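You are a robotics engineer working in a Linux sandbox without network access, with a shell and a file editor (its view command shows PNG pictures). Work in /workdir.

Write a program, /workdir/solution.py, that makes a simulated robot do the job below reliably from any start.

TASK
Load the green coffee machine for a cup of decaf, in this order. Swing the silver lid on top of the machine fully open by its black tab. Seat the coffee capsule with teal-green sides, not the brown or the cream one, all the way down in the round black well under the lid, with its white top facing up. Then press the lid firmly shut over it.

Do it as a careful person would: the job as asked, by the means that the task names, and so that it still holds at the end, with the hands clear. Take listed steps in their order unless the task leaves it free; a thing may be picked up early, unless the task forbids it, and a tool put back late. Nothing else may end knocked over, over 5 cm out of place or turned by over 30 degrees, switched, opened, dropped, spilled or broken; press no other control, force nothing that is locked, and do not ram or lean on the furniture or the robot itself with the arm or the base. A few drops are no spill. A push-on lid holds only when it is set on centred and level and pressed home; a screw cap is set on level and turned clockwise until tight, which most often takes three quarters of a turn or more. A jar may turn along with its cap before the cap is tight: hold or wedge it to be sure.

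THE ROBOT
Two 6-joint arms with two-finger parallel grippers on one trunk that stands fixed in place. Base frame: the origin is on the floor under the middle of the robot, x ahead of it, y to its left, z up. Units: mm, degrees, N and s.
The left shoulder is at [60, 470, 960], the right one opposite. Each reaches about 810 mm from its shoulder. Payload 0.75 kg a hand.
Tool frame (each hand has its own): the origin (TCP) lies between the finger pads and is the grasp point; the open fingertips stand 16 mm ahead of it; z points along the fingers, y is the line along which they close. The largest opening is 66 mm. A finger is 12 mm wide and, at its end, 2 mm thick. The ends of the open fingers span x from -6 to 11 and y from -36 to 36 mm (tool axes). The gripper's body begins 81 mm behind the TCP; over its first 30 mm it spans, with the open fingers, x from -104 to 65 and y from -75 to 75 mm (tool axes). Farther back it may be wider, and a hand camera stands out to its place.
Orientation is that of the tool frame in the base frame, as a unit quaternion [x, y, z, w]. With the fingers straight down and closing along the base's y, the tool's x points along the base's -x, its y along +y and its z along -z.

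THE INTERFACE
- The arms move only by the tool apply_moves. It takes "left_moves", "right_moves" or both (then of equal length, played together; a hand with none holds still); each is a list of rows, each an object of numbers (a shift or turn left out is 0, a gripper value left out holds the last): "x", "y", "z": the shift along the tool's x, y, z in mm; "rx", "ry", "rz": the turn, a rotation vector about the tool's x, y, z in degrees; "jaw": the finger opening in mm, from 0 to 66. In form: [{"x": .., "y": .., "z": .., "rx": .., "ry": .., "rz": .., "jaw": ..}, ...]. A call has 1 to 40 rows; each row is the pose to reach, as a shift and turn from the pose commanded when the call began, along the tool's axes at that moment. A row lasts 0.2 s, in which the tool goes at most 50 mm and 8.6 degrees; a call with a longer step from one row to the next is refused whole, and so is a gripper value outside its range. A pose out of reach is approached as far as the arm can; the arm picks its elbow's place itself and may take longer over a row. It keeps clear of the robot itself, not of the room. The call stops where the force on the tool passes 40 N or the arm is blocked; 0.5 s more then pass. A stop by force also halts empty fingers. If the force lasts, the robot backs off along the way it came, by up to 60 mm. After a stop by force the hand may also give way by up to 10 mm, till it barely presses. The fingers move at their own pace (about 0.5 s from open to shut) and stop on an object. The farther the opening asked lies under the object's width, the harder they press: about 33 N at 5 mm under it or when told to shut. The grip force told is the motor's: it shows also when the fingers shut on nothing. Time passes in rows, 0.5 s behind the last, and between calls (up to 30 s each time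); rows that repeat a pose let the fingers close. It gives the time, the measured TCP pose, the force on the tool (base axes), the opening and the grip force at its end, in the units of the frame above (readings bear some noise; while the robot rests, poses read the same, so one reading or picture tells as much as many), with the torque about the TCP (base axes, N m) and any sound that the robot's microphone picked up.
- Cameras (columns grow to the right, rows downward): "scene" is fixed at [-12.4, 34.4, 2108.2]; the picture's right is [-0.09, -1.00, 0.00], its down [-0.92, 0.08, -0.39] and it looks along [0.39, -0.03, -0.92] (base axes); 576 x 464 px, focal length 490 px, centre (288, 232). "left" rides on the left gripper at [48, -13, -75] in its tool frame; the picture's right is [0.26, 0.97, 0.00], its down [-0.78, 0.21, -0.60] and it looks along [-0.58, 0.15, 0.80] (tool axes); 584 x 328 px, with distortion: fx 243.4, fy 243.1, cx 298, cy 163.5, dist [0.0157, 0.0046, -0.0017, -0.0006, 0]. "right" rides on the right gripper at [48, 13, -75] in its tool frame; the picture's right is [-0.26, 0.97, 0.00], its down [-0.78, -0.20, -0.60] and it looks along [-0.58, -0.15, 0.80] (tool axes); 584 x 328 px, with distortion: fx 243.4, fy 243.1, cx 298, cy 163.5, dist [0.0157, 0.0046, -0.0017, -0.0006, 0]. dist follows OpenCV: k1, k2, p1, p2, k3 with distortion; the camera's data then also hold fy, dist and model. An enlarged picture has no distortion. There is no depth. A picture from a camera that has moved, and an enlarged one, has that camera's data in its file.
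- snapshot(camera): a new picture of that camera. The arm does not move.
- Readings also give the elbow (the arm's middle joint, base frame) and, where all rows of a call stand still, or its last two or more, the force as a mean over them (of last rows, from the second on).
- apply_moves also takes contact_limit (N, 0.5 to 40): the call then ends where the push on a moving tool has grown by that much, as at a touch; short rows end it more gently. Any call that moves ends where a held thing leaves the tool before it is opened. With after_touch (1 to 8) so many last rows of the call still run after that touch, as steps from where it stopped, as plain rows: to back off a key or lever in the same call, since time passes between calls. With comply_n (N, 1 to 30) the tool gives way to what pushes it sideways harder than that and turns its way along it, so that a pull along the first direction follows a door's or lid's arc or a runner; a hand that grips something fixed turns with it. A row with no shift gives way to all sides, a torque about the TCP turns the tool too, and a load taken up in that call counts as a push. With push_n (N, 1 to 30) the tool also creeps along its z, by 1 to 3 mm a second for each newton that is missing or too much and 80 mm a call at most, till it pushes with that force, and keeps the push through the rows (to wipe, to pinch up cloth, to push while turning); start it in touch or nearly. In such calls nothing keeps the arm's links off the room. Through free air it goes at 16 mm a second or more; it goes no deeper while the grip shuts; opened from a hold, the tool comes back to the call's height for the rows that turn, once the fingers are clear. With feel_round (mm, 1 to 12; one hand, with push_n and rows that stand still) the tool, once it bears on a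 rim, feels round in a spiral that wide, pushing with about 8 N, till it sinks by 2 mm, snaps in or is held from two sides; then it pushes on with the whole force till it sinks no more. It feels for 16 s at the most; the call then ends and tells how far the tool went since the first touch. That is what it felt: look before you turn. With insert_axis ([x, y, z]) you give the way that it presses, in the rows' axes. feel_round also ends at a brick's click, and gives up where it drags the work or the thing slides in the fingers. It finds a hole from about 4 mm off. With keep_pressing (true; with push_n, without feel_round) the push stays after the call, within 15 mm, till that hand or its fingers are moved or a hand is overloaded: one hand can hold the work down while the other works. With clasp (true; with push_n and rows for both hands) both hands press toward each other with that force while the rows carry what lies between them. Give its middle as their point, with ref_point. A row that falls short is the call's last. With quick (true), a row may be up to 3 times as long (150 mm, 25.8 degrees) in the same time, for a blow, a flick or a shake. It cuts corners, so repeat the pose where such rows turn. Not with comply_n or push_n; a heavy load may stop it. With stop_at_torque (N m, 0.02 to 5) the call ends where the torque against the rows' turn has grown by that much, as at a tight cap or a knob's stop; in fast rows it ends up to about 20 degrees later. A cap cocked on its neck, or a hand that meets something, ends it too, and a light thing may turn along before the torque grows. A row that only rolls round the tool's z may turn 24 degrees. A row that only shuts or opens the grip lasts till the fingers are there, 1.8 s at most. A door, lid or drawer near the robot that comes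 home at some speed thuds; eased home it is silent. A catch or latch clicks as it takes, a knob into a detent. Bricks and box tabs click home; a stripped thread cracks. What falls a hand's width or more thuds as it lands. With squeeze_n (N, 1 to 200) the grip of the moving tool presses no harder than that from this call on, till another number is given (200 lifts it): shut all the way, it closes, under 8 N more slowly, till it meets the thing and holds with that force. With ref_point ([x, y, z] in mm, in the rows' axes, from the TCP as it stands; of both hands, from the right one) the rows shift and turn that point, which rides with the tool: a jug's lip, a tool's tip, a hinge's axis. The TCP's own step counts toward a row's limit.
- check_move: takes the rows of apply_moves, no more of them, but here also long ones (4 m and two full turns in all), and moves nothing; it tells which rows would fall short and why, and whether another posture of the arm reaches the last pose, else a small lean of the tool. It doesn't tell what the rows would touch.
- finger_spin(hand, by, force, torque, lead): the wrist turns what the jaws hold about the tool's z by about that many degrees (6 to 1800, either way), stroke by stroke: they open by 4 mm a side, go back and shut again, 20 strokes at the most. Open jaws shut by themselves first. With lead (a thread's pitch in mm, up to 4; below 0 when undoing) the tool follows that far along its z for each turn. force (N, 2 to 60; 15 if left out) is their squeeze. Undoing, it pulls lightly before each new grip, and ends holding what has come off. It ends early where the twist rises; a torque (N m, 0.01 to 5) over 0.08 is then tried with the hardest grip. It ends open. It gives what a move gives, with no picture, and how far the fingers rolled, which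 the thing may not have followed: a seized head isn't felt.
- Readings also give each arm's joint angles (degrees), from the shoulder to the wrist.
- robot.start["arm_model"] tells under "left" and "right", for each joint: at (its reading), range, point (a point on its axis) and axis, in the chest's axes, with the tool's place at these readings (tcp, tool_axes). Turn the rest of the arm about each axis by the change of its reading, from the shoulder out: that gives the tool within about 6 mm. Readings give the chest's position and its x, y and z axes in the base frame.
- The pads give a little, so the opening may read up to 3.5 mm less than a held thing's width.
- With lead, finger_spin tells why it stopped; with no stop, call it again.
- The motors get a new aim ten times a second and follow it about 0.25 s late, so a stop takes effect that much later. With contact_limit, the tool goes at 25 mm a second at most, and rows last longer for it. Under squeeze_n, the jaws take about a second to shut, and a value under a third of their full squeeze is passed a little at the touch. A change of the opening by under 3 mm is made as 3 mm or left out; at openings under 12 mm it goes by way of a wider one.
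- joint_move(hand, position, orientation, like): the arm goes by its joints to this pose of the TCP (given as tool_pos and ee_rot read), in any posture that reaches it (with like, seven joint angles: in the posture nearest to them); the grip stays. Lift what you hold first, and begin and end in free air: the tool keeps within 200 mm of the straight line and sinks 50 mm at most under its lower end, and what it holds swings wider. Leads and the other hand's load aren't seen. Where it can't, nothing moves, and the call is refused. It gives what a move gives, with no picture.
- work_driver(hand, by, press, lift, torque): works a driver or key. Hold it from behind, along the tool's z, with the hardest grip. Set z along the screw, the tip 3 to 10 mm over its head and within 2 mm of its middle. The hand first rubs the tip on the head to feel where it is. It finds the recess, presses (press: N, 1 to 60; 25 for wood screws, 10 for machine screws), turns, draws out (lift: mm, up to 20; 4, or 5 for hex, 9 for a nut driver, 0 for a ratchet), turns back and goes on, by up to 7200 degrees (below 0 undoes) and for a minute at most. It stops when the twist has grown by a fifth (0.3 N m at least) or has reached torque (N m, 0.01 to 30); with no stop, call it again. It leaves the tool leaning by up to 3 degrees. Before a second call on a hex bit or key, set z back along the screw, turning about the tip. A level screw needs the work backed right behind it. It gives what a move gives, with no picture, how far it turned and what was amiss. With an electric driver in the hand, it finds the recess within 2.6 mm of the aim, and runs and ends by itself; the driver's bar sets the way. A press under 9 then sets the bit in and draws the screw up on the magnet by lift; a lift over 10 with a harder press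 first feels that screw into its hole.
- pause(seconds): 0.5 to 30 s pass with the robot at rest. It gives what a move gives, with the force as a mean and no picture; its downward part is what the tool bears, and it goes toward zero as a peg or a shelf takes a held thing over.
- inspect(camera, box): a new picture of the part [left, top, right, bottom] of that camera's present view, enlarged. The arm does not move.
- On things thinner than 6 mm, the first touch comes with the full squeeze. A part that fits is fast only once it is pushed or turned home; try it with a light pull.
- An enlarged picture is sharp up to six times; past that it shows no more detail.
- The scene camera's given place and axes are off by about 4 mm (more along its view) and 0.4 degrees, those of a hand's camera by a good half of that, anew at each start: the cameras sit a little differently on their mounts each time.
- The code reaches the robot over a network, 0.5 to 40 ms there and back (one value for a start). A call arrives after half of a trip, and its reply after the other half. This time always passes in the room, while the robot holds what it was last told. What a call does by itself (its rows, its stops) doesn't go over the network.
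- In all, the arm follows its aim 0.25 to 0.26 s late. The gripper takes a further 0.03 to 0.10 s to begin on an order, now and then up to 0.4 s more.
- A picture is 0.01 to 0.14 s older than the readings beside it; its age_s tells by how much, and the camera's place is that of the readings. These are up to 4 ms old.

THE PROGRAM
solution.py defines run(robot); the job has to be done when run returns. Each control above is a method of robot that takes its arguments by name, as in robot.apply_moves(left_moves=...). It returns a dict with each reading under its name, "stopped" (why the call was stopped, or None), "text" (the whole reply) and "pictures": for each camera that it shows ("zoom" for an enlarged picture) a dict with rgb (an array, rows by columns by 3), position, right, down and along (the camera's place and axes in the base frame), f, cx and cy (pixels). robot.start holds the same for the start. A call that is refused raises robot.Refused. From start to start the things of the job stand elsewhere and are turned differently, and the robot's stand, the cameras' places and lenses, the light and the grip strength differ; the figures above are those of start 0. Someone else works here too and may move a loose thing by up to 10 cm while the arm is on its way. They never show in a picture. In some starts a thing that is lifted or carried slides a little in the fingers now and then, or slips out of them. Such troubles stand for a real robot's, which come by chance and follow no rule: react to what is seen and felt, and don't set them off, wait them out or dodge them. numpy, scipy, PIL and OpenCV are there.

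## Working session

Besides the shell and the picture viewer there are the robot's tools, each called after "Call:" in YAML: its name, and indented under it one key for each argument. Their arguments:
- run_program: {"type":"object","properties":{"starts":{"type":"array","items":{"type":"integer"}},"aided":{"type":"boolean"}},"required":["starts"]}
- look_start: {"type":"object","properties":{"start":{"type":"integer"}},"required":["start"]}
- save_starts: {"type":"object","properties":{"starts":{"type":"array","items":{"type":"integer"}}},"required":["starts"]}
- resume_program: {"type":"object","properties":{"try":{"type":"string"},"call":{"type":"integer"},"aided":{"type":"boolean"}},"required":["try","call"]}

Start 0 reads:
time: 0.0
left_tool_pos: [300.6, 469.5, 1158.1]
left_ee_rot: [0.0, 1.0, 0.001, -0.004]
left_contact_force: [-0.6, 0.3, 0.5]
left_torque: [0.01, 0.02, 0.01]
left_finger_gap: 66.0
left_gripper_force: 0.0
left_joint angles: [0.1, -19.2, 0.0, 90.8, -0.1, 108.9, 0.1]
left_elbow: [17.1, 469.9, 1263.1]
right_tool_pos: [300.4, -469.9, 1158.2]
right_ee_rot: [0.002, 1.0, 0.001, -0.004]
right_contact_force: [0.3, -0.5, 0.1]
right_torque: [-0.02, -0.05, -0.02]
right_finger_gap: 66.0
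right_gripper_force: 0.0
right_joint angles: [0.0, -19.2, 0.0, 90.8, 0.1, 108.9, 0.1]
right_elbow: [17.0, -469.7, 1263.0]
chest position: [-0.1, -0.1, 960.1]
chest axes: [[1.0, 0.0, 0.0], [0.0, 1.0, 0.0], [0.0, 0.0, 1.0]]
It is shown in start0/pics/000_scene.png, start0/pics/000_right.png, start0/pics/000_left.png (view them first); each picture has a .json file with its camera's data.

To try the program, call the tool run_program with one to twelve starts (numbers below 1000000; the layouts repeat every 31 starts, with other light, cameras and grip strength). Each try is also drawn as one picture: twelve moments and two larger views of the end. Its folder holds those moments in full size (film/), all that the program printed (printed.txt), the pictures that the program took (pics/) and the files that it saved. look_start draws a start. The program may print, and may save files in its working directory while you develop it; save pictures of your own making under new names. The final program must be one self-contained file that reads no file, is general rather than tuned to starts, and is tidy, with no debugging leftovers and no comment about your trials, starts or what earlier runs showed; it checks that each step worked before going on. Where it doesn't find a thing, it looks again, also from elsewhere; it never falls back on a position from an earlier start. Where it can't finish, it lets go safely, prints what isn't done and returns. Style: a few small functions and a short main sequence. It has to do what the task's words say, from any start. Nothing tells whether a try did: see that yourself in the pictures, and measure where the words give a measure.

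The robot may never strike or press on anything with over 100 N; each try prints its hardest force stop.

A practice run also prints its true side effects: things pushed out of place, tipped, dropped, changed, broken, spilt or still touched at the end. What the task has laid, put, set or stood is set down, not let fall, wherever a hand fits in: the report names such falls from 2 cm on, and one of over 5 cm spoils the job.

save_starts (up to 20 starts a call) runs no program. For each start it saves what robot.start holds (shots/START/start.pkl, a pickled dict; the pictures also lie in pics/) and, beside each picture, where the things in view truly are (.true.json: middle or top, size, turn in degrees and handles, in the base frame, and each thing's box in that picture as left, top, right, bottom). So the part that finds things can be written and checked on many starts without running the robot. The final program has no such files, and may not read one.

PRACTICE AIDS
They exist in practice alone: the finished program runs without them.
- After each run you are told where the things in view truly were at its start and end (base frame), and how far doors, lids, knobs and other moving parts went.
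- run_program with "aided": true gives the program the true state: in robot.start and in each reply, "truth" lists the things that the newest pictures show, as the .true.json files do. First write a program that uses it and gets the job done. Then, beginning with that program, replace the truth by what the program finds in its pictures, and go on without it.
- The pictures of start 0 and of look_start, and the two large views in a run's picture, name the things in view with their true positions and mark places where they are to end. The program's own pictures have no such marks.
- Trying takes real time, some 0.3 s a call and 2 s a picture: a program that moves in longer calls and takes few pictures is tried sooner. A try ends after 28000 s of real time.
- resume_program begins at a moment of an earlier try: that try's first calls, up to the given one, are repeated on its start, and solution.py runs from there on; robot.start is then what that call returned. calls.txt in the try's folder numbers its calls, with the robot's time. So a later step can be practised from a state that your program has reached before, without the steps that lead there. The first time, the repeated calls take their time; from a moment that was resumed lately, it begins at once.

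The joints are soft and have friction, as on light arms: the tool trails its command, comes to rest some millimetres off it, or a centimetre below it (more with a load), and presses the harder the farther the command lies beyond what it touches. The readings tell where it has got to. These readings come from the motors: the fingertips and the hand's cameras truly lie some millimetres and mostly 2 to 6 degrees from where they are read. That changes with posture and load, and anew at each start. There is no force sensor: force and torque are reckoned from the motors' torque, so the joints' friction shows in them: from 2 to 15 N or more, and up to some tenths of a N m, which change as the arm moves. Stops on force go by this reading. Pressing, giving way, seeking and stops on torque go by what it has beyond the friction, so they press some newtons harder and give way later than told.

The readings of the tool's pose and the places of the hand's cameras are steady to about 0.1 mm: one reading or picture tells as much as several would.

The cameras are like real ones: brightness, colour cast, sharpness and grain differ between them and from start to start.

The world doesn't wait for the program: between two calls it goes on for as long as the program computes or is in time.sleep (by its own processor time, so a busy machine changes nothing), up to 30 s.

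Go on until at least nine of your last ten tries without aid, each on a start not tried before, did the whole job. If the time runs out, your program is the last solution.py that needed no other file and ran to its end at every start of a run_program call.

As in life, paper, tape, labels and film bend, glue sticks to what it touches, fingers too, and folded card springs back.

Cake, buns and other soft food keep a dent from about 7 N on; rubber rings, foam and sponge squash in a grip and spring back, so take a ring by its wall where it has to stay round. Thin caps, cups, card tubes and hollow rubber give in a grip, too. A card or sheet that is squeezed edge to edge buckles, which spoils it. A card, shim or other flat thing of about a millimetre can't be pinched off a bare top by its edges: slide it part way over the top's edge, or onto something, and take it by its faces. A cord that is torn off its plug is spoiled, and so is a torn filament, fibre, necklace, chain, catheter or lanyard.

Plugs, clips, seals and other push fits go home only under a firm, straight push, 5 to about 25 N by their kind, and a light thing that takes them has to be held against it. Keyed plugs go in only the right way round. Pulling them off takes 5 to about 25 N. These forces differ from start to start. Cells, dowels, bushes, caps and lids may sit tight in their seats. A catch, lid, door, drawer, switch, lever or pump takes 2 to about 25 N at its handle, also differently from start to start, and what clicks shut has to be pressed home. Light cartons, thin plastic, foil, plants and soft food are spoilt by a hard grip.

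```bash
cd /workdir; ls -laR . | head -50; cat start0/pics/*.json; nproc; free -g; python3 -c "import numpy, scipy, cv2, PIL; print(numpy.__version__, scipy.__version__, cv2.__version__, PIL.__version__)"
```

```text
.:
total 16
drwxr-xr-x  4 agent agent 4096 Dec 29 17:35 .
drwxr-xr-x 22 root  root  4096 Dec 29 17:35 ..
drwxr-xr-x  2 agent agent 4096 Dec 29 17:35 pics
drwxr-xr-x  3 agent agent 4096 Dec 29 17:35 start0

./pics:
total 8
drwxr-xr-x 2 agent agent 4096 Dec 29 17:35 .
drwxr-xr-x 4 agent agent 4096 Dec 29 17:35 ..

./start0:
total 12
drwxr-xr-x 3 agent agent 4096 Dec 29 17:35 .
drwxr-xr-x 4 agent agent 4096 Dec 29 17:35 ..
drwxr-xr-x 2 agent agent 4096 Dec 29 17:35 pics

./start0/pics:
total 908
drwxr-xr-x 2 agent agent   4096 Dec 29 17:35 .
drwxr-xr-x 3 agent agent   4096 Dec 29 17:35 ..
-rw-r--r-- 1 agent agent    274 Jan  1  1970 000_left.json
-rw-r--r-- 1 agent agent 264338 Jan  1  1970 000_left.png
-rw-r--r-- 1 agent agent    278 Jan  1  1970 000_right.json
-rw-r--r-- 1 agent agent 217481 Jan  1  1970 000_right.png
-rw-r--r-- 1 agent agent    196 Jan  1  1970 000_scene.json
-rw-r--r-- 1 agent agent 420956 Jan  1  1970 000_scene.png
{"position": [253.9, 456.8, 1233.6], "right": [-0.2581, 0.9661, 0.0027], "down": [0.7791, 0.2065, 0.5919], "along": [0.5712, 0.1549, -0.806], "f": 243.4, "cx": 298.0, "cy": 163.5, "fy": 243.1, "dist": [0.0157, 0.0046, -0.0017, -0.0006, 0], "model": "radial", "age_s": 0.043}{"position": [253.8, -457.8, 1233.4], "right": [0.2572, 0.9663, -0.0009], "down": [0.7798, -0.2069, 0.5909], "along": [0.5707, -0.1526, -0.8068], "f": 243.4, "cx": 298.0, "cy": 163.5, "fy": 243.1, "dist": [0.0157, 0.0046, -0.0017, -0.0006, 0], "model": "radial", "age_s": 0.022}{"position": [-12.4, 34.4, 2108.2], "right": [-0.0855, -0.9963, 0.0], "down": [-0.9188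, 0.0789, -0.3868], "along": [0.3853, -0.0331, -0.9222], "f": 489.5, "cx": 288.0, "cy": 232.0, "age_s": 0.036}2
               total        used        free      shared  buff/cache   available
Mem:               3           0           3           0           0           3
Swap:              0           0           0
2.3.5 1.16.1 4.12.0 12.3.0
```

View /workdir/start0/pics/000_scene.png

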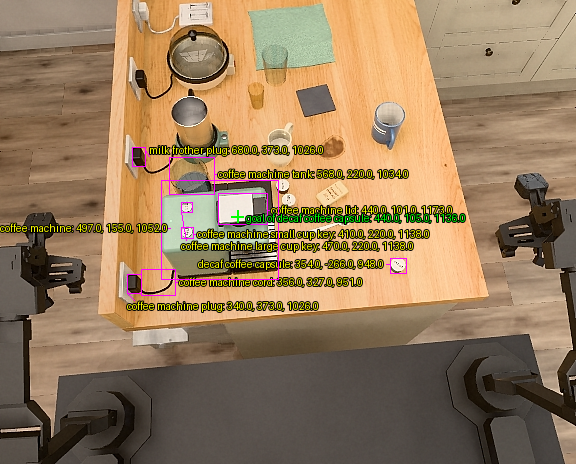

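View /workdir/start0/pics/000_right.png

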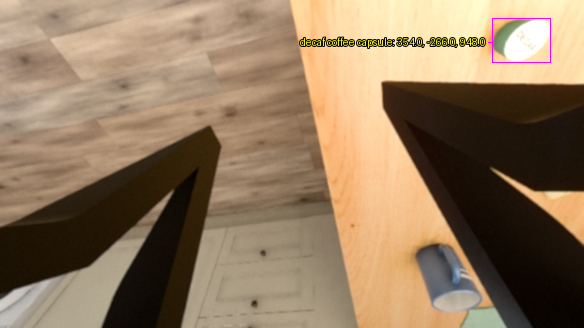

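View /workdir/start0/pics/000_left.png

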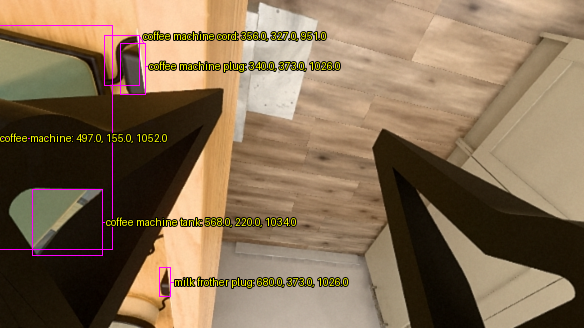

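Call:
save_starts:
  starts: [0,1,2,3,4,5,6,7,8,9,10,11,12,13,14,15,16,17,18,19]

```text
shots/0: start.pkl, pics/000_scene.true.json, pics/000_right.true.json, pics/000_left.true.json
shots/1: start.pkl, pics/000_scene.true.json, pics/000_right.true.json, pics/000_left.true.json
shots/2: start.pkl, pics/000_scene.true.json, pics/000_right.true.json, pics/000_left.true.json
shots/3: start.pkl, pics/000_scene.true.json, pics/000_right.true.json, pics/000_left.true.json
shots/4: start.pkl, pics/000_scene.true.json, pics/000_right.true.json, pics/000_left.true.json
shots/5: start.pkl, pics/000_scene.true.json, pics/000_right.true.json, pics/000_left.true.json
shots/6: start.pkl, pics/000_scene.true.json, pics/000_right.true.json, pics/000_left.true.json
shots/7: start.pkl, pics/000_scene.true.json, pics/000_right.true.json, pics/000_left.true.json
shots/8: start.pkl, pics/000_scene.true.json, pics/000_right.true.json, pics/000_left.true.json
shots/9: start.pkl, pics/000_scene.true.json, pics/000_right.true.json, pics/000_left.true.json
shots/10: start.pkl, pics/000_scene.true.json, pics/000_right.true.json, pics/000_left.true.json
shots/11: start.pkl, pics/000_scene.true.json, pics/000_right.true.json, pics/000_left.true.json
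shots/12: start.pkl, pics/000_scene.true.json, pics/000_right.true.json, pics/000_left.true.json
shots/13: start.pkl, pics/000_scene.true.json, pics/000_right.true.json, pics/000_left.true.json
shots/14: start.pkl, pics/000_scene.true.json, pics/000_right.true.json, pics/000_left.true.json
shots/15: start.pkl, pics/000_scene.true.json, pics/000_right.true.json, pics/000_left.true.json
shots/16: start.pkl, pics/000_scene.true.json, pics/000_right.true.json, pics/000_left.true.json
shots/17: start.pkl, pics/000_scene.true.json, pics/000_right.true.json, pics/000_left.true.json
shots/18: start.pkl, pics/000_scene.true.json, pics/000_right.true.json, pics/000_left.true.json
shots/19: start.pkl, pics/000_scene.true.json, pics/000_right.true.json, pics/000_left.true.json
```

```bash
cd /workdir; cat shots/0/pics/000_scene.true.json; echo; ls shots/0/pics; python3 -c "
import pickle
d=pickle.load(open('shots/0/start.pkl','rb'))
for k,v in d.items():
    if k=='pictures':
        for c,p in v.items(): print(c,{a:(b if a!='rgb' else b.shape) for a,b in p.items()})
    else: print(k,v)
"
```

```text
{"time_s": 0.0, "things": [{"name": "coffee machine lid", "centre": [440.0, 101.0, 1173.0], "handles": [[440.0, 56.0, 1174.0]], "moves": "turns", "axis": [-1.0, 0.0, 0.0], "pivot": [440.0, 146.0, 1173.0], "now": -0.0, "shut_open": [0.0, 100.0], "box": [218, 193, 267, 224]}, {"name": "decaf coffee capsule", "centre": [354.0, -266.0, 948.0], "size": [36.0, 34.0, 25.0], "yaw": 43.0, "tilt": 0, "foot_top_z": [936.0, 961.0], "box": [390, 258, 406, 273]}, {"name": "coffee machine capsule well", "top": [440.0, 105.0, 1136.0], "size": [42.0, 42.0], "yaw": 0.0}, {"name": "coffee machine plug", "centre": [340.0, 373.0, 1026.0], "size": [36.0, 40.0, 43.0], "yaw": 0.0, "tilt": 90, "foot_top_z":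 [1006.0, 1046.0], "box": [127, 274, 141, 293]}, {"name": "coffee machine cord", "centre": [356.0, 327.0, 951.0], "corners": [[400.0, 280.0, 946.0], [400.0, 280.0, 946.0], [340.0, 363.0, 967.0], [340.0, 362.0, 960.0]], "top_z": 996.0, "box": [141, 269, 175, 295]}, {"name": "coffee machine small cup key", "centre": [410.0, 220.0, 1138.0], "handles": [[410.0, 220.0, 1140.0]], "moves": "slides", "axis": [0.0, 0.0, -1.0], "now": -0.0, "shut_open": [0.0, 2.0], "box": [181, 227, 193, 238]}, {"name": "coffee machine large cup key", "centre": [470.0, 220.0, 1138.0], "handles": [[470.0, 220.0, 1140.0]], "moves": "slides", "axis": [0.0, 0.0, -1.0], "now": -0.0, "shut_open": [0.0, 2.0], "box": [181, 202, 192, 212]}, {"name": "coffee machine", "centre": [497.0, 155.0, 1052.0], "size": [255.0, 250.0, 232.0], "yaw": 0.0, "tilt": 0, "foot_top_z": [936.0, 1168.0], "box": [161, 180, 278, 279]}, {"name": "coffee machine tank", "centre": [568.0, 220.0, 1034.0], "size": [90.0, 90.0, 160.0], "yaw": 0.0, "tilt": 0, "foot_top_z": [954.0, 1114.0], "box": [169, 157, 214, 194]}, {"name": "milk frother plug", "centre": [680.0, 373.0, 1026.0], "size": [36.0, 40.0, 43.0], "yaw": 0.0, "tilt": 90, "foot_top_z": [1006.0, 1046.0], "box": [132, 147, 145, 166]}]}
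000_left.json
000_left.png
000_left.true.json
000_right.json
000_right.png
000_right.true.json
000_scene.json
000_scene.png
000_scene.true.json
stopped None
text time: 0.0
left_tool_pos: [300.6, 469.5, 1158.1]
left_ee_rot: [0.0, 1.0, 0.001, -0.004]
left_contact_force: [-0.6, 0.3, 0.5]
left_torque: [0.01, 0.02, 0.01]
left_finger_gap: 66.0
left_gripper_force: 0.0
left_joint angles: [0.1, -19.2, 0.0, 90.8, -0.1, 108.9, 0.1]
left_elbow: [17.1, 469.9, 1263.1]
right_tool_pos: [300.4, -469.9, 1158.2]
right_ee_rot: [0.002, 1.0, 0.001, -0.004]
right_contact_force: [0.3, -0.5, 0.1]
right_torque: [-0.02, -0.05, -0.02]
right_finger_gap: 66.0
right_gripper_force: 0.0
right_joint angles: [0.0, -19.2, 0.0, 90.8, 0.1, 108.9, 0.1]
right_elbow: [17.0, -469.7, 1263.0]
chest position: [-0.1, -0.1, 960.1]
chest axes: [[1.0, 0.0, 0.0], [0.0, 1.0, 0.0], [0.0, 0.0, 1.0]]
time 0.0
left_tool_pos [300.6, 469.5, 1158.1]
left_ee_rot [0.0, 1.0, 0.001, -0.004]
left_contact_force [-0.6, 0.3, 0.5]
left_torque [0.01, 0.02, 0.01]
left_finger_gap 66.0
left_gripper_force 0.0
left_joint angles [0.1, -19.2, 0.0, 90.8, -0.1, 108.9, 0.1]
left_elbow [17.1, 469.9, 1263.1]
right_tool_pos [300.4, -469.9, 1158.2]
right_ee_rot [0.002, 1.0, 0.001, -0.004]
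right_contact_force [0.3, -0.5, 0.1]
right_torque [-0.02, -0.05, -0.02]
right_finger_gap 66.0
right_gripper_force 0.0
right_joint angles [0.0, -19.2, 0.0, 90.8, 0.1, 108.9, 0.1]
right_elbow [17.0, -469.7, 1263.0]
chest position [-0.1, -0.1, 960.1]
chest axes [[1.0, 0.0, 0.0], [0.0, 1.0, 0.0], [0.0, 0.0, 1.0]]
scene {'position': array([ -12.4,   34.4, 2108.2]), 'right': array([-0.0855, -0.9963,  0.    ]), 'down': array([-0.9188,  0.0789, -0.3868]), 'along': array([ 0.3853, -0.0331, -0.9222]), 'f': 489.5, 'cx': 288.0, 'cy': 232.0, 'age_s': 0.036, 'rgb': (464, 576, 3)}
right {'position': array([ 253.8, -457.8, 1233.4]), 'right': array([ 2.572e-01,  9.663e-01, -9.000e-04]), 'down': array([ 0.7798, -0.2069,  0.5909]), 'along': array([ 0.5707, -0.1526, -0.8068]), 'f': 243.4, 'cx': 298.0, 'cy': 163.5, 'fy': 243.1, 'dist': array([ 0.0157,  0.0046, -0.0017, -0.0006,  0.    ]), 'model': 'radial', 'age_s': 0.022, 'rgb': (328, 584, 3)}
left {'position': array([ 253.9,  456.8, 1233.6]), 'right': array([-0.2581,  0.9661,  0.0027]), 'down': array([0.7791, 0.2065, 0.5919]), 'along': array([ 0.5712,  0.1549, -0.806 ]), 'f': 243.4, 'cx': 298.0, 'cy': 163.5, 'fy': 243.1, 'dist': array([ 0.0157,  0.0046, -0.0017, -0.0006,  0.    ]), 'model': 'radial', 'age_s': 0.043, 'rgb': (328, 584, 3)}
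arm_model {'left': {'at': [0.14, -19.22, 0.0, 90.79, -0.07, 108.86, 0.11], 'range': [[-175.0, 175.0], [-104.0, 70.0], [0.0, 0.0], [2.0, 178.0], [-175.0, 175.0], [-105.0, 126.0], [-175.0, 175.0]], 'point': [[60.0, 470.0, -48.1], [60.0, 470.0, 0.0], [60.0, 470.0, 0.0], [17.5, 470.1, 302.9], [207.2, 469.6, 366.1], [302.1, 469.4, 397.7], [301.3, 469.5, 293.0]], 'axis': [[0.0, 0.0, -1.0], [0.0024, 1.0, 0.0], [0.0, 0.0, 0.0], [0.0024, 1.0, 0.0], [-0.9487, 0.0023, -0.3161], [0.0021, 1.0, 0.0011], [0.0074, -0.0011, 1.0]], 'slides': [False, False, False, False, False, False, False], 'tcp': [300.7, 469.6, 198.0], 'tool_axes': [[-1.0, -0.0006, 0.0066], [-0.0006, 1.0, 0.0011], [-0.0066, 0.0011, -1.0]]}, 'right': {'at': [-0.02, -19.24, 0.0, 90.8, 0.08, 108.92, 0.14], 'range': [[-175.0, 175.0], [-104.0, 70.0], [0.0, 0.0], [2.0, 178.0], [-175.0, 175.0], [-105.0, 126.0], [-175.0, 175.0]], 'point': [[60.0, -470.0, -48.0], [60.0, -470.0, 0.0], [60.0, -470.0, 0.0], [17.4, -470.0, 302.9], [207.1, -470.1, 366.1], [301.9, -470.1, 397.8], [301.1, -470.0, 293.0]], 'axis': [[0.0, 0.0, 1.0], [0.0004, 1.0, 0.0], [0.0, 0.0, 0.0], [0.0004, 1.0, 0.0], [0.9486, -0.0004, 0.3164], [0.0, 1.0, 0.0012], [-0.0082, 0.0013, -1.0]], 'slides': [False, False, False, False, False, False, False], 'tcp': [300.4, -469.9, 198.0], 'tool_axes': [[-1.0, 0.0033, 0.0075], [0.0033, 1.0, 0.0012], [-0.0074, 0.0012, -1.0]]}}
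```

Call:
save_starts:
  starts: [20,21,22,23,24,25,26,27,28,29,30]

```text
shots/20: start.pkl, pics/000_scene.true.json, pics/000_right.true.json, pics/000_left.true.json
shots/21: start.pkl, pics/000_scene.true.json, pics/000_right.true.json, pics/000_left.true.json
shots/22: start.pkl, pics/000_scene.true.json, pics/000_right.true.json, pics/000_left.true.json
shots/23: start.pkl, pics/000_scene.true.json, pics/000_right.true.json, pics/000_left.true.json
shots/24: start.pkl, pics/000_scene.true.json, pics/000_right.true.json, pics/000_left.true.json
shots/25: start.pkl, pics/000_scene.true.json, pics/000_right.true.json, pics/000_left.true.json
shots/26: start.pkl, pics/000_scene.true.json, pics/000_right.true.json, pics/000_left.true.json
shots/27: start.pkl, pics/000_scene.true.json, pics/000_right.true.json, pics/000_left.true.json
shots/28: start.pkl, pics/000_scene.true.json, pics/000_right.true.json, pics/000_left.true.json
shots/29: start.pkl, pics/000_scene.true.json, pics/000_right.true.json, pics/000_left.true.json
shots/30: start.pkl, pics/000_scene.true.json, pics/000_right.true.json, pics/000_left.true.json
```

```bash
cd /workdir; cat > summ.py <<'E'
import pickle, json, glob, numpy as np
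for s in range(31):
    try:d=pickle.load(open(f'shots/{s}/start.pkl','rb'))
    except: continue
    t={x['name']:x for x in json.load(open(f'shots/{s}/pics/000_scene.true.json'))['things']}
    l=t.get('coffee machine lid'); c=t.get('decaf coffee capsule'); w=t.get('coffee machine capsule well'); m=t.get('coffee machine')
    p=d['pictures']['scene']
    print(s,'lid',l and (l['centre'],l['handles'],l['axis'],l['pivot'],l['shut_open']),'\n   well',w and (w['top'],w['size'],w['yaw']),'cap',c and (c['centre'],c['size'],c['tilt'],c['foot_top_z']),'\n   mach',m and (m['centre'],m['size'],m['yaw'],m['foot_top_z']), 'cam',p['position'],p['f'],d['chest position'],d['left_tool_pos'], len(t))
E
python3 summ.py
```

```text
0 lid ([440.0, 101.0, 1173.0], [[440.0, 56.0, 1174.0]], [-1.0, 0.0, 0.0], [440.0, 146.0, 1173.0], [0.0, 100.0]) 
   well ([440.0, 105.0, 1136.0], [42.0, 42.0], 0.0) cap ([354.0, -266.0, 948.0], [36.0, 34.0, 25.0], 0, [936.0, 961.0]) 
   mach ([497.0, 155.0, 1052.0], [255.0, 250.0, 232.0], 0.0, [936.0, 1168.0]) cam [ -12.4   34.4 2108.2] 489.5 [-0.1, -0.1, 960.1] [300.6, 469.5, 1158.1] 10
1 lid ([490.0, 101.0, 1173.0], [[490.0, 56.0, 1174.0]], [-1.0, 0.0, 0.0], [490.0, 146.0, 1173.0], [0.0, 100.0]) 
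   well ([490.0, 105.0, 1136.0], [42.0, 42.0], 0.0) cap ([336.0, -245.0, 948.0], [36.0, 34.0, 25.0], 0, [936.0, 961.0]) 
   mach ([547.0, 155.0, 1052.0], [255.0, 250.0, 232.0], 0.0, [936.0, 1168.0]) cam [ 111.8  -47.2 2135.2] 577.1 [0.0, -0.0, 959.9] [300.7, 469.7, 1158.1] 9
2 lid ([490.0, 101.0, 1173.0], [[490.0, 56.0, 1174.0]], [-1.0, 0.0, 0.0], [490.0, 146.0, 1173.0], [0.0, 100.0]) 
   well ([490.0, 105.0, 1136.0], [42.0, 42.0], 0.0) cap ([367.0, -278.0, 948.0], [36.0, 34.0, 25.0], 0, [936.0, 961.0]) 
   mach ([547.0, 155.0, 1052.0], [255.0, 250.0, 232.0], 0.0, [936.0, 1168.0]) cam [ 2.0540e+02 -2.0000e+00  2.1506e+03] 637.4 [0.0, -0.2, 960.0] [300.6, 469.6, 1157.5] 9
3 lid ([440.0, 51.0, 1173.0], [[440.0, 6.0, 1174.0]], [-1.0, 0.0, 0.0], [440.0, 96.0, 1173.0], [0.0, 100.0]) 
   well ([440.0, 55.0, 1136.0], [42.0, 42.0], 0.0) cap ([340.0, -372.0, 948.0], [36.0, 34.0, 25.0], 0, [936.0, 961.0]) 
   mach ([497.0, 105.0, 1052.0], [255.0, 250.0, 232.0], 0.0, [936.0, 1168.0]) cam [  37.7   66.  2128.1] 637.4 [0.0, -0.1, 960.0] [300.6, 469.7, 1158.3] 11
4 lid ([440.0, 51.0, 1173.0], [[440.0, 6.0, 1174.0]], [-1.0, 0.0, 0.0], [440.0, 96.0, 1173.0], [0.0, 100.0]) 
   well ([440.0, 55.0, 1136.0], [42.0, 42.0], 0.0) cap ([299.0, -308.0, 948.0], [36.0, 34.0, 25.0], 0, [936.0, 961.0]) 
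   mach ([497.0, 105.0, 1052.0], [255.0, 250.0, 232.0], 0.0, [936.0, 1168.0]) cam [ -73.8  -59.7 2094. ] 499.4 [0.0, -0.0, 959.9] [300.8, 470.3, 1157.5] 11
5 lid ([440.0, 51.0, 1173.0], [[440.0, 6.0, 1174.0]], [-1.0, 0.0, 0.0], [440.0, 96.0, 1173.0], [0.0, 100.0]) 
   well ([440.0, 55.0, 1136.0], [42.0, 42.0], 0.0) cap ([302.0, -275.0, 948.0], [36.0, 34.0, 25.0], 0, [936.0, 961.0]) 
   mach ([497.0, 105.0, 1052.0], [255.0, 250.0, 232.0], 0.0, [936.0, 1168.0]) cam [  80.9 -146.7 2129.6] 512.8 [0.2, -0.4, 959.9] [300.7, 470.3, 1158.1] 11
6 lid ([440.0, 51.0, 1173.0], [[440.0, 6.0, 1174.0]], [-1.0, 0.0, 0.0], [440.0, 96.0, 1173.0], [0.0, 100.0]) 
   well ([440.0, 55.0, 1136.0], [42.0, 42.0], 0.0) cap ([391.0, -305.0, 948.0], [36.0, 34.0, 25.0], 0, [936.0, 961.0]) 
   mach ([497.0, 105.0, 1052.0], [255.0, 250.0, 232.0], 0.0, [936.0, 1168.0]) cam [  15.2  -72.2 2107.1] 495.4 [0.1, 0.0, 959.9] [300.2, 470.0, 1157.9] 11
7 lid ([440.0, 51.0, 1173.0], [[440.0, 6.0, 1174.0]], [-1.0, 0.0, 0.0], [440.0, 96.0, 1173.0], [0.0, 100.0]) 
   well ([440.0, 55.0, 1136.0], [42.0, 42.0], 0.0) cap ([334.0, -370.0, 948.0], [36.0, 34.0, 25.0], 0, [936.0, 961.0]) 
   mach ([497.0, 105.0, 1052.0], [255.0, 250.0, 232.0], 0.0, [936.0, 1168.0]) cam [  -5.8 -245.1 2080.2] 494.2 [-0.0, -0.1, 960.0] [300.2, 470.4, 1158.3] 12
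8 lid ([490.0, 51.0, 1173.0], [[490.0, 6.0, 1174.0]], [-1.0, 0.0, 0.0], [490.0, 96.0, 1173.0], [0.0, 100.0]) 
   well ([490.0, 55.0, 1136.0], [42.0, 42.0], 0.0) cap ([380.0, -367.0, 948.0], [36.0, 34.0, 25.0], 0, [936.0, 961.0]) 
   mach ([547.0, 105.0, 1052.0], [255.0, 250.0, 232.0], 0.0, [936.0, 1168.0]) cam [ 137.9   78.2 2134.2] 637.4 [0.1, 0.1, 959.9] [300.4, 469.9, 1158.3] 9
9 lid ([440.0, 51.0, 1173.0], [[440.0, 6.0, 1174.0]], [-1.0, 0.0, 0.0], [440.0, 96.0, 1173.0], [0.0, 100.0]) 
   well ([440.0, 55.0, 1136.0], [42.0, 42.0], 0.0) cap ([447.0, -319.0, 948.0], [36.0, 34.0, 25.0], 0, [936.0, 961.0]) 
   mach ([497.0, 105.0, 1052.0], [255.0, 250.0, 232.0], 0.0, [936.0, 1168.0]) cam [  50.    94.  2106.1] 503.1 [-0.0, 0.1, 960.1] [300.5, 470.5, 1157.8] 11
10 lid ([440.0, 51.0, 1173.0], [[440.0, 6.0, 1174.0]], [-1.0, 0.0, 0.0], [440.0, 96.0, 1173.0], [0.0, 100.0]) 
   well ([440.0, 55.0, 1136.0], [42.0, 42.0], 0.0) cap ([441.0, -330.0, 948.0], [36.0, 34.0, 25.0], 0, [936.0, 961.0]) 
   mach ([497.0, 105.0, 1052.0], [255.0, 250.0, 232.0], 0.0, [936.0, 1168.0]) cam [ 214.   -23.5 2149.4] 637.4 [-0.0, -0.2, 960.0] [300.0, 470.0, 1157.9] 11
11 lid ([440.0, 101.0, 1173.0], [[440.0, 56.0, 1174.0]], [-1.0, 0.0, 0.0], [440.0, 146.0, 1173.0], [0.0, 100.0]) 
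   well ([440.0, 105.0, 1136.0], [42.0, 42.0], 0.0) cap ([332.0, -320.0, 948.0], [36.0, 34.0, 25.0], 0, [936.0, 961.0]) 
   mach ([497.0, 155.0, 1052.0], [255.0, 250.0, 232.0], 0.0, [936.0, 1168.0]) cam [ -66.7  -85.8 2085.3] 626.2 [-0.2, 0.0, 960.0] [300.3, 470.2, 1158.2] 10
12 lid ([440.0, 51.0, 1173.0], [[440.0, 6.0, 1174.0]], [-1.0, 0.0, 0.0], [440.0, 96.0, 1173.0], [0.0, 100.0]) 
   well ([440.0, 55.0, 1136.0], [42.0, 42.0], 0.0) cap ([407.0, -356.0, 948.0], [36.0, 34.0, 25.0], 0, [936.0, 961.0]) 
   mach ([497.0, 105.0, 1052.0], [255.0, 250.0, 232.0], 0.0, [936.0, 1168.0]) cam [  66.1  207.2 2098.9] 637.4 [-0.0, -0.1, 959.9] [300.4, 470.0, 1157.9] 10
13 lid ([490.0, 101.0, 1173.0], [[490.0, 56.0, 1174.0]], [-1.0, 0.0, 0.0], [490.0, 146.0, 1173.0], [0.0, 100.0]) 
   well ([490.0, 105.0, 1136.0], [42.0, 42.0], 0.0) cap ([549.0, -294.0, 948.0], [36.0, 34.0, 25.0], 0, [936.0, 961.0]) 
   mach ([547.0, 155.0, 1052.0], [255.0, 250.0, 232.0], 0.0, [936.0, 1168.0]) cam [ 266.6 -177.9 2139.4] 570.6 [-0.1, -0.0, 960.0] [300.3, 469.6, 1158.1] 9
14 lid ([440.0, 51.0, 1173.0], [[440.0, 6.0, 1174.0]], [-1.0, 0.0, 0.0], [440.0, 96.0, 1173.0], [0.0, 100.0]) 
   well ([440.0, 55.0, 1136.0], [42.0, 42.0], 0.0) cap ([354.0, -392.0, 948.0], [36.0, 34.0, 25.0], 0, [936.0, 961.0]) 
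   mach ([497.0, 105.0, 1052.0], [255.0, 250.0, 232.0], 0.0, [936.0, 1168.0]) cam [  35.5  -31.5 2142.2] 502.9 [-0.0, 0.2, 960.0] [300.3, 470.5, 1157.6] 12
15 lid ([440.0, 51.0, 1173.0], [[440.0, 6.0, 1174.0]], [-1.0, 0.0, 0.0], [440.0, 96.0, 1173.0], [0.0, 100.0]) 
   well ([440.0, 55.0, 1136.0], [42.0, 42.0], 0.0) cap ([348.0, -409.0, 948.0], [36.0, 34.0, 25.0], 0, [936.0, 961.0]) 
   mach ([497.0, 105.0, 1052.0], [255.0, 250.0, 232.0], 0.0, [936.0, 1168.0]) cam [ 291.2  170.1 2174.9] 637.4 [0.1, -0.2, 960.0] [300.4, 470.3, 1158.3] 8
16 lid ([440.0, 51.0, 1173.0], [[440.0, 6.0, 1174.0]], [-1.0, 0.0, 0.0], [440.0, 96.0, 1173.0], [0.0, 100.0]) 
   well ([440.0, 55.0, 1136.0], [42.0, 42.0], 0.0) cap ([287.0, -282.0, 948.0], [36.0, 34.0, 25.0], 0, [936.0, 961.0]) 
   mach ([497.0, 105.0, 1052.0], [255.0, 250.0, 232.0], 0.0, [936.0, 1168.0]) cam [  24.1 -155.7 2116.7] 501.1 [-0.0, 0.0, 960.0] [300.4, 470.0, 1158.4] 11
17 lid ([590.0, 201.0, 1173.0], [[590.0, 156.0, 1174.0]], [-1.0, 0.0, 0.0], [590.0, 246.0, 1173.0], [0.0, 100.0]) 
   well ([590.0, 205.0, 1136.0], [42.0, 42.0], 0.0) cap ([482.0, -130.0, 948.0], [36.0, 34.0, 25.0], 0, [936.0, 961.0]) 
   mach ([647.0, 255.0, 1052.0], [255.0, 250.0, 232.0], 0.0, [936.0, 1168.0]) cam [ 246.8 -123.6 2144.2] 488.6 [-0.0, -0.1, 959.9] [300.5, 470.2, 1158.0] 8
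18 lid ([440.0, 51.0, 1173.0], [[440.0, 6.0, 1174.0]], [-1.0, 0.0, 0.0], [440.0, 96.0, 1173.0], [0.0, 100.0]) 
   well ([440.0, 55.0, 1136.0], [42.0, 42.0], 0.0) cap ([345.0, -290.0, 948.0], [36.0, 34.0, 25.0], 0, [936.0, 961.0]) 
   mach ([497.0, 105.0, 1052.0], [255.0, 250.0, 232.0], 0.0, [936.0, 1168.0]) cam [ 219.5 -255.8 2117.2] 550.2 [-0.0, -0.1, 960.2] [300.4, 470.4, 1157.7] 11
19 lid ([490.0, 101.0, 1173.0], [[490.0, 56.0, 1174.0]], [-1.0, 0.0, 0.0], [490.0, 146.0, 1173.0], [0.0, 100.0]) 
   well ([490.0, 105.0, 1136.0], [42.0, 42.0], 0.0) cap ([373.0, -291.0, 948.0], [36.0, 34.0, 25.0], 0, [936.0, 961.0]) 
   mach ([547.0, 155.0, 1052.0], [255.0, 250.0, 232.0], 0.0, [936.0, 1168.0]) cam [ 160.1  172.  2125.5] 637.4 [-0.0, -0.0, 960.0] [300.1, 469.9, 1157.8] 9
20 lid ([440.0, 101.0, 1173.0], [[440.0, 56.0, 1174.0]], [-1.0, 0.0, 0.0], [440.0, 146.0, 1173.0], [0.0, 100.0]) 
   well ([440.0, 105.0, 1136.0], [42.0, 42.0], 0.0) cap ([402.0, -228.0, 948.0], [36.0, 34.0, 25.0], 0, [936.0, 961.0]) 
   mach ([497.0, 155.0, 1052.0], [255.0, 250.0, 232.0], 0.0, [936.0, 1168.0]) cam [ 112.4   36.4 2134.8] 637.4 [-0.0, -0.1, 960.0] [300.7, 469.9, 1158.3] 10
21 lid ([590.0, 201.0, 1173.0], [[590.0, 156.0, 1174.0]], [-1.0, 0.0, 0.0], [590.0, 246.0, 1173.0], [0.0, 100.0]) 
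   well ([590.0, 205.0, 1136.0], [42.0, 42.0], 0.0) cap ([495.0, -244.0, 948.0], [36.0, 34.0, 25.0], 0, [936.0, 961.0]) 
   mach ([647.0, 255.0, 1052.0], [255.0, 250.0, 232.0], 0.0, [936.0, 1168.0]) cam [ 155.  -141.4 2119. ] 477.2 [-0.1, 0.2, 960.0] [300.5, 470.5, 1158.4] 8
22 lid ([440.0, 51.0, 1173.0], [[440.0, 6.0, 1174.0]], [-1.0, 0.0, 0.0], [440.0, 96.0, 1173.0], [0.0, 100.0]) 
   well ([440.0, 55.0, 1136.0], [42.0, 42.0], 0.0) cap ([504.0, -280.0, 948.0], [36.0, 34.0, 25.0], 0, [936.0, 961.0]) 
   mach ([497.0, 105.0, 1052.0], [255.0, 250.0, 232.0], 0.0, [936.0, 1168.0]) cam [ 162.4   13.9 2137.6] 637.4 [0.0, 0.2, 960.0] [300.3, 470.4, 1157.9] 11
23 lid ([590.0, 201.0, 1173.0], [[590.0, 156.0, 1174.0]], [-1.0, 0.0, 0.0], [590.0, 246.0, 1173.0], [0.0, 100.0]) 
   well ([590.0, 205.0, 1136.0], [42.0, 42.0], 0.0) cap ([524.0, -234.0, 948.0], [36.0, 34.0, 25.0], 0, [936.0, 961.0]) 
   mach ([647.0, 255.0, 1052.0], [255.0, 250.0, 232.0], 0.0, [936.0, 1168.0]) cam [ 286.  -115.6 2155. ] 473.6 [0.1, -0.2, 960.0] [300.3, 470.1, 1158.4] 8
24 lid ([440.0, 51.0, 1173.0], [[440.0, 6.0, 1174.0]], [-1.0, 0.0, 0.0], [440.0, 96.0, 1173.0], [0.0, 100.0]) 
   well ([440.0, 55.0, 1136.0], [42.0, 42.0], 0.0) cap ([354.0, -334.0, 948.0], [36.0, 34.0, 25.0], 0, [936.0, 961.0]) 
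   mach ([497.0, 105.0, 1052.0], [255.0, 250.0, 232.0], 0.0, [936.0, 1168.0]) cam [ -18.1   73.4 2101.7] 495.5 [0.1, 0.1, 959.9] [300.3, 469.8, 1157.5] 12
25 lid ([440.0, 51.0, 1173.0], [[440.0, 6.0, 1174.0]], [-1.0, 0.0, 0.0], [440.0, 96.0, 1173.0], [0.0, 100.0]) 
   well ([440.0, 55.0, 1136.0], [42.0, 42.0], 0.0) cap ([384.0, -318.0, 948.0], [36.0, 34.0, 25.0], 0, [936.0, 961.0]) 
   mach ([497.0, 105.0, 1052.0], [255.0, 250.0, 232.0], 0.0, [936.0, 1168.0]) cam [ 237.6 -140.7 2144.4] 554.0 [0.2, -0.0, 959.9] [300.5, 469.8, 1157.9] 11
26 lid ([440.0, 51.0, 1173.0], [[440.0, 6.0, 1174.0]], [-1.0, 0.0, 0.0], [440.0, 96.0, 1173.0], [0.0, 100.0]) 
   well ([440.0, 55.0, 1136.0], [42.0, 42.0], 0.0) cap ([345.0, -309.0, 948.0], [36.0, 34.0, 25.0], 0, [936.0, 961.0]) 
   mach ([497.0, 105.0, 1052.0], [255.0, 250.0, 232.0], 0.0, [936.0, 1168.0]) cam [ -10.7 -113.2 2102.6] 510.0 [-0.1, 0.0, 960.0] [300.3, 469.8, 1158.5] 11
27 lid ([490.0, 201.0, 1173.0], [[490.0, 156.0, 1174.0]], [-1.0, 0.0, 0.0], [490.0, 246.0, 1173.0], [0.0, 100.0]) 
   well ([490.0, 205.0, 1136.0], [42.0, 42.0], 0.0) cap ([437.0, -156.0, 948.0], [36.0, 34.0, 25.0], 0, [936.0, 961.0]) 
   mach ([547.0, 255.0, 1052.0], [255.0, 250.0, 232.0], 0.0, [936.0, 1168.0]) cam [  58.3  -25.1 2109.3] 478.6 [-0.0, -0.2, 960.0] [301.0, 470.1, 1157.9] 10
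28 lid ([440.0, 101.0, 1173.0], [[440.0, 56.0, 1174.0]], [-1.0, 0.0, 0.0], [440.0, 146.0, 1173.0], [0.0, 100.0]) 
   well ([440.0, 105.0, 1136.0], [42.0, 42.0], 0.0) cap ([444.0, -243.0, 948.0], [36.0, 34.0, 25.0], 0, [936.0, 961.0]) 
   mach ([497.0, 155.0, 1052.0], [255.0, 250.0, 232.0], 0.0, [936.0, 1168.0]) cam [ -44.9    5.4 2077.6] 478.2 [-0.2, 0.1, 960.0] [300.7, 470.0, 1157.9] 10
29 lid ([440.0, 51.0, 1173.0], [[440.0, 6.0, 1174.0]], [-1.0, 0.0, 0.0], [440.0, 96.0, 1173.0], [0.0, 100.0]) 
   well ([440.0, 55.0, 1136.0], [42.0, 42.0], 0.0) cap ([442.0, -322.0, 948.0], [36.0, 34.0, 25.0], 0, [936.0, 961.0]) 
   mach ([497.0, 105.0, 1052.0], [255.0, 250.0, 232.0], 0.0, [936.0, 1168.0]) cam [ 171.8  -42.7 2141.8] 637.4 [-0.1, -0.1, 959.9] [300.2, 470.4, 1157.9] 11
30 lid ([440.0, 51.0, 1173.0], [[440.0, 6.0, 1174.0]], [-1.0, 0.0, 0.0], [440.0, 96.0, 1173.0], [0.0, 100.0]) 
   well ([440.0, 55.0, 1136.0], [42.0, 42.0], 0.0) cap ([372.0, -290.0, 948.0], [36.0, 34.0, 25.0], 0, [936.0, 961.0]) 
   mach ([497.0, 105.0, 1052.0], [255.0, 250.0, 232.0], 0.0, [936.0, 1168.0]) cam [ -36.     4.8 2093.6] 487.1 [0.1, 0.1, 959.9] [300.3, 469.8, 1157.6] 12
```

```bash
cd /workdir; mkdir -p v; cat > mont.py <<'E'
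import pickle, numpy as np, cv2
from PIL import Image
ims=[pickle.load(open(f'shots/{s}/start.pkl','rb'))['pictures']['scene']['rgb'] for s in range(31)]
for k in range(0,31,6):
    sub=ims[k:k+6]
    while len(sub)<6: sub.append(np.zeros_like(ims[0]))
    Image.fromarray(np.vstack([np.hstack(sub[:3]),np.hstack(sub[3:])])).save(f'v/m{k//6}.png')
E
python3 mont.py
```

```text
(no output)
```

View /workdir/v/m0.png

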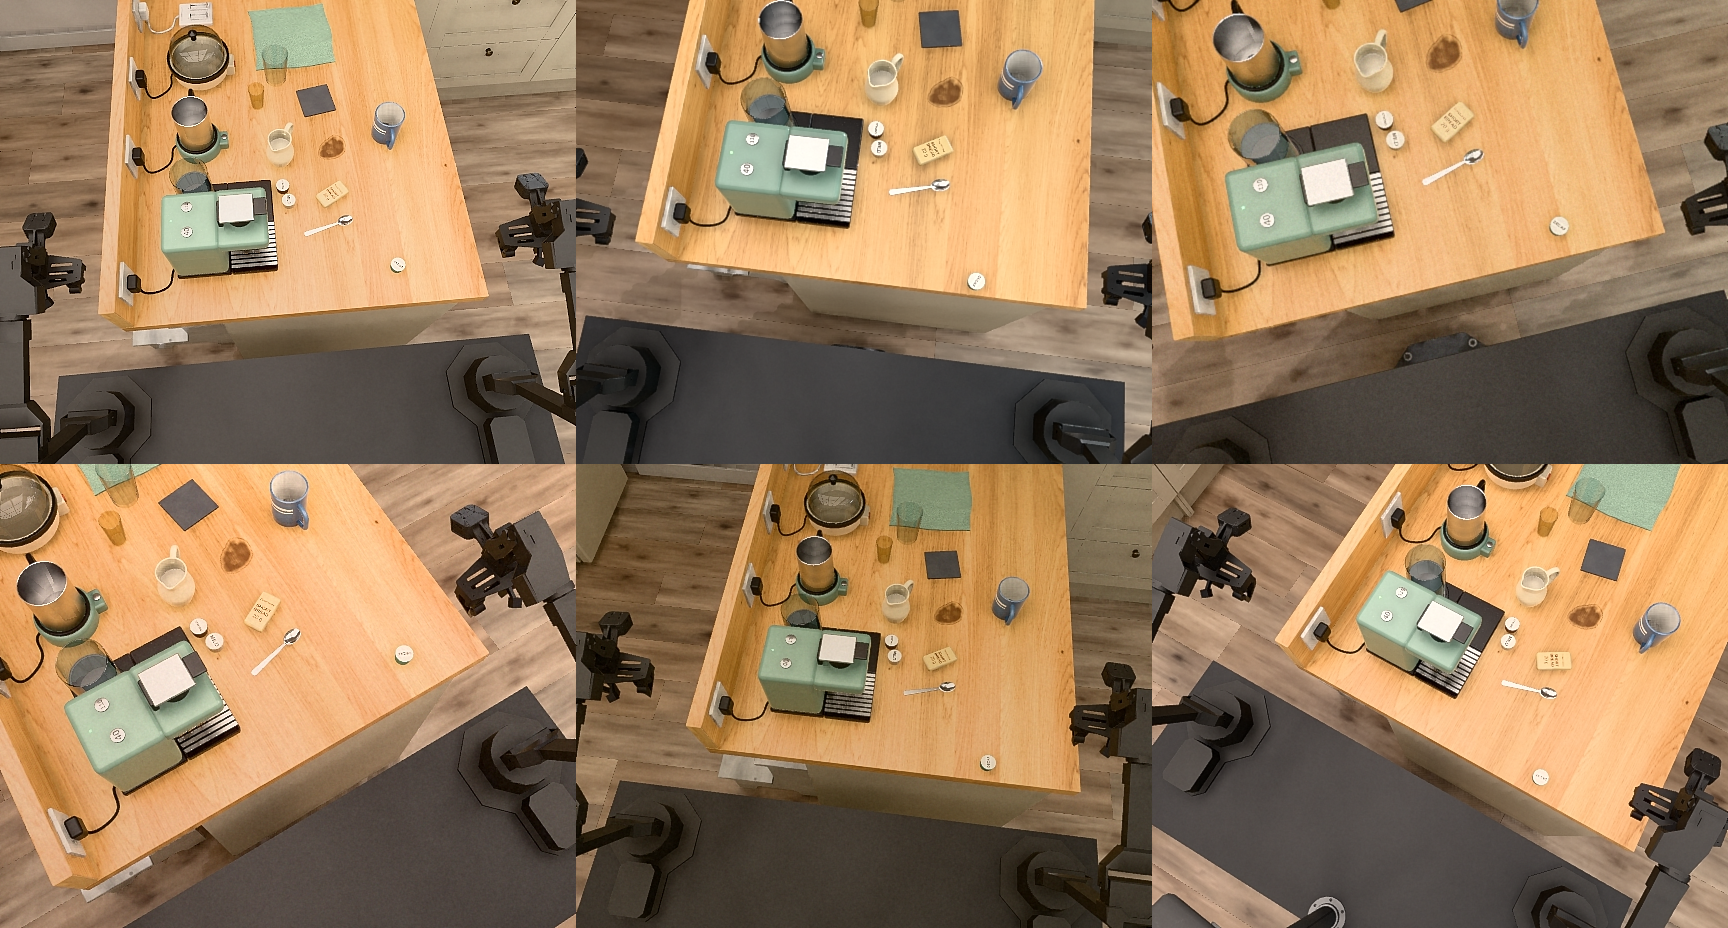

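View /workdir/v/m3.png

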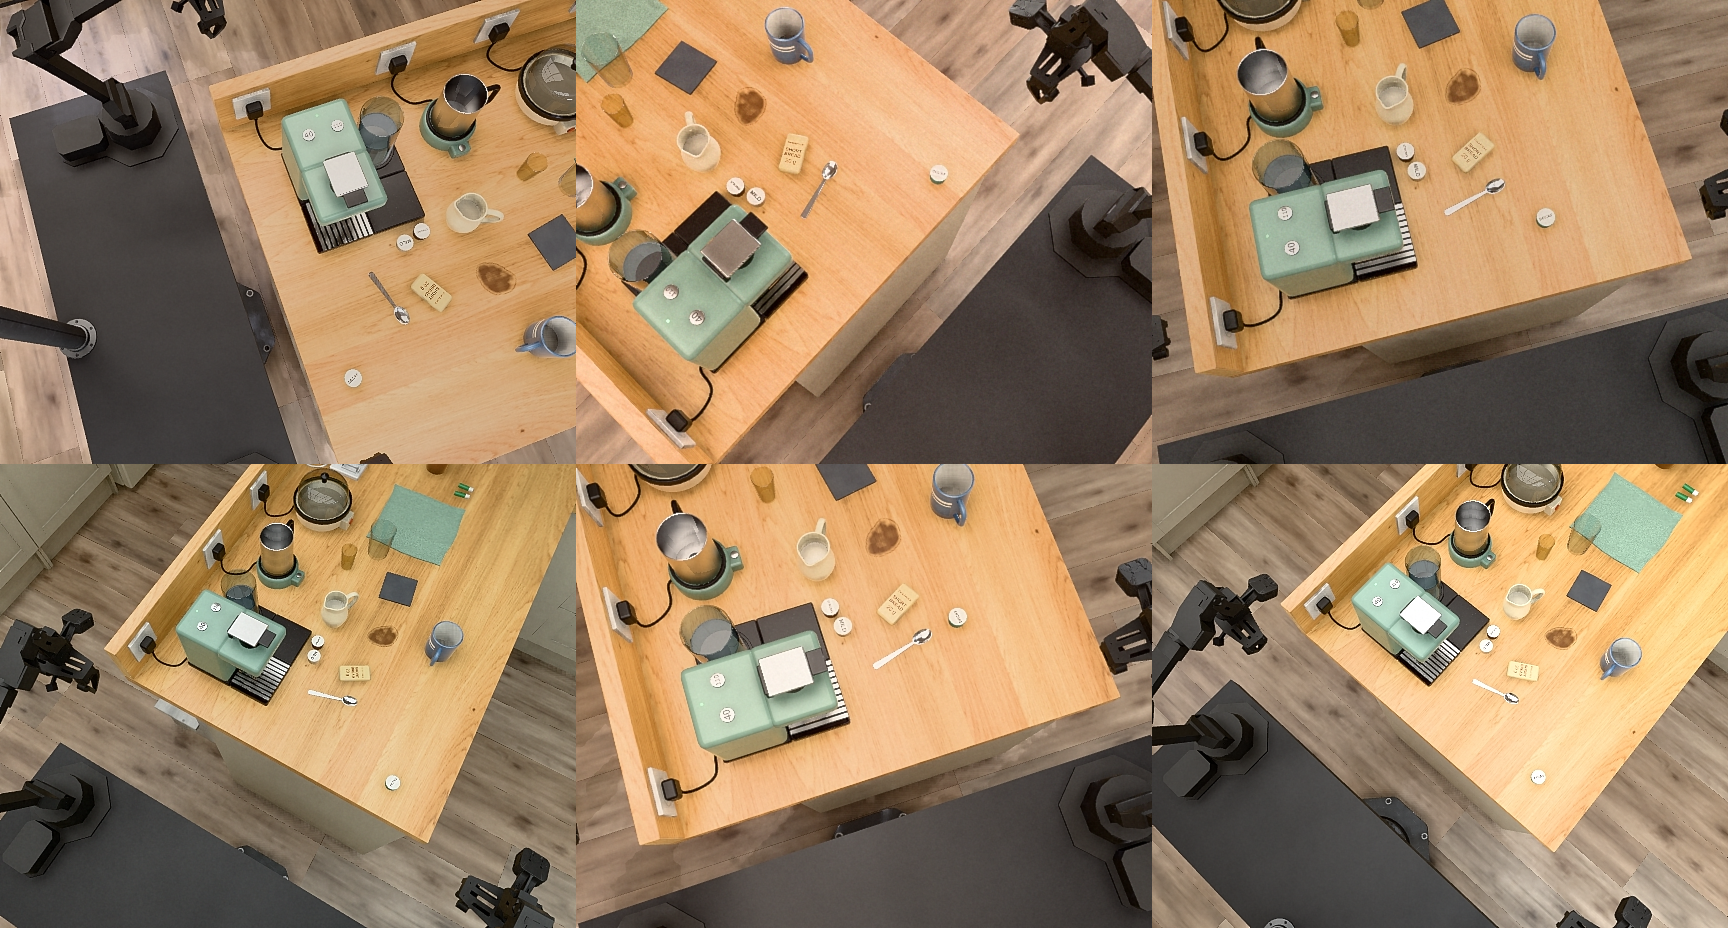

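```bash
cd /workdir; cat > lib0.py <<'E'
import numpy as np, cv2, pickle
from scipy.spatial.transform import Rotation as Rot
np.set_printoptions(precision=1, suppress=True, linewidth=200)
def unit(v):
    v=np.asarray(v,float); return v/np.linalg.norm(v)
def frame(z,y):
    z=unit(z); y=np.asarray(y,float); y=unit(y-z*(y@z)); return np.column_stack([np.cross(y,z),y,z])
def proj(pic,P):
    d=np.asarray(P,float)-pic['position']
    return np.stack([pic['cx']+pic['f']*(d@pic['right'])/(d@pic['along']), pic['cy']+pic.get('fy',pic['f'])*(d@pic['down'])/(d@pic['along'])],-1)
class Arm:
    def __init__(s,robot,side):
        s.robot,s.side=robot,side; s.take(robot.start); s.cp,s.cR=s.p.copy(),s.R.copy()
    def take(s,r):
        s.r=r; s.p=np.array(r[s.side+'_tool_pos']); s.R=Rot.from_quat(r[s.side+'_ee_rot']).as_matrix()
        s.F=np.array(r[s.side+'_contact_force']); s.gap=r[s.side+'_finger_gap']; s.q=r[s.side+'_joint angles']
    def rows(s,poses,jaw=None):
        out=[]
        for p,R in poses:
            d=s.cR.T@(p-s.cp); w=np.degrees(Rot.from_matrix(s.cR.T@R).as_rotvec())
            row=dict(zip(['x','y','z','rx','ry','rz'],map(float,[*d,*w])))
            if jaw is not None: row['jaw']=float(jaw)
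            out.append(row)
        return out
    def play(s,poses,jaw=None,**k):
        r=s.robot.apply_moves(**{s.side+'_moves':s.rows(poses,jaw)},**k); s.take(r)
        s.cp,s.cR=poses[-1]
        if r['stopped']: print('STOP',r['stopped']); s.cp,s.cR=s.p.copy(),s.R.copy()
        return r
    def line(s,p,R=None,step=30,turn=6):
        R=s.cR if R is None else R; p=np.asarray(p,float)
        w=Rot.from_matrix(s.cR.T@R).as_rotvec()
        n=int(max(1,np.ceil(np.linalg.norm(p-s.cp)/step),np.ceil(np.degrees(np.linalg.norm(w))/turn)))
        return [(s.cp+(p-s.cp)*t,s.cR@Rot.from_rotvec(w*t).as_matrix()) for t in np.arange(1,n+1)/n]
    def go(s,p,R=None,jaw=None,step=30,turn=6,**k):
        poses=s.line(p,R,step,turn)
        for i in range(0,len(poses),40):
            r=s.play(poses[i:i+40],jaw,**k)
            if r['stopped']: break
        print(s.side,'cmd',s.cp,'err',s.p-s.cp,np.degrees(Rot.from_matrix(s.R@s.cR.T).as_rotvec()),'F',s.F,'gap',s.gap,'q',s.q)
        return r
def zoom(robot,P,half,cam='scene',pic=None):
    pic=pic or robot.start['pictures'][cam]
    u,v=proj(pic,P); h=half*pic['f']/((np.asarray(P)-pic['position'])@pic['along'])
    return robot.inspect(camera=cam,box=[int(u-h),int(v-h),int(u+h),int(v+h)])
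def truth(r): return {t['name']:t for t in r['truth']}
E
cat > e1.py <<'E'
def run(robot):
    T=truth(robot.start); print(robot.start['truth'])
    W=np.array(T['coffee machine capsule well']['top']); C=np.array(T['decaf coffee capsule']['centre'])
    r=zoom(robot,W+[0,0,30],80); print(r['text']); print({k:(v if k!='rgb' else v.shape) for k,v in r['pictures']['zoom'].items()})
    zoom(robot,C,60)
    zoom(robot,[530,-30,950],60)
    zoom(robot,[300,-470,1230],130)
    zoom(robot,[300,440,1230],130)
    L=Arm(robot,'left'); R=Arm(robot,'right')
    L.go([280,400,1280])
    r=L.go(W+[-160,20,100],frame([1,-0.3,-1],[0.3,1,0])); print(r['text']); print(r['pictures'].keys())
    robot.snapshot(camera='left')
    r=R.go([300,-300,1220])
    r=R.go(W+[-60,-190,60],frame([0.4,1,-0.6],[-1,0.4,0]))
    robot.snapshot(camera='right'); robot.snapshot(camera='scene')
    print(robot.check_move(right_moves=[dict(z=400)])['text'])
E
cat lib0.py e1.py > solution.py
```

```text
(no output)
```

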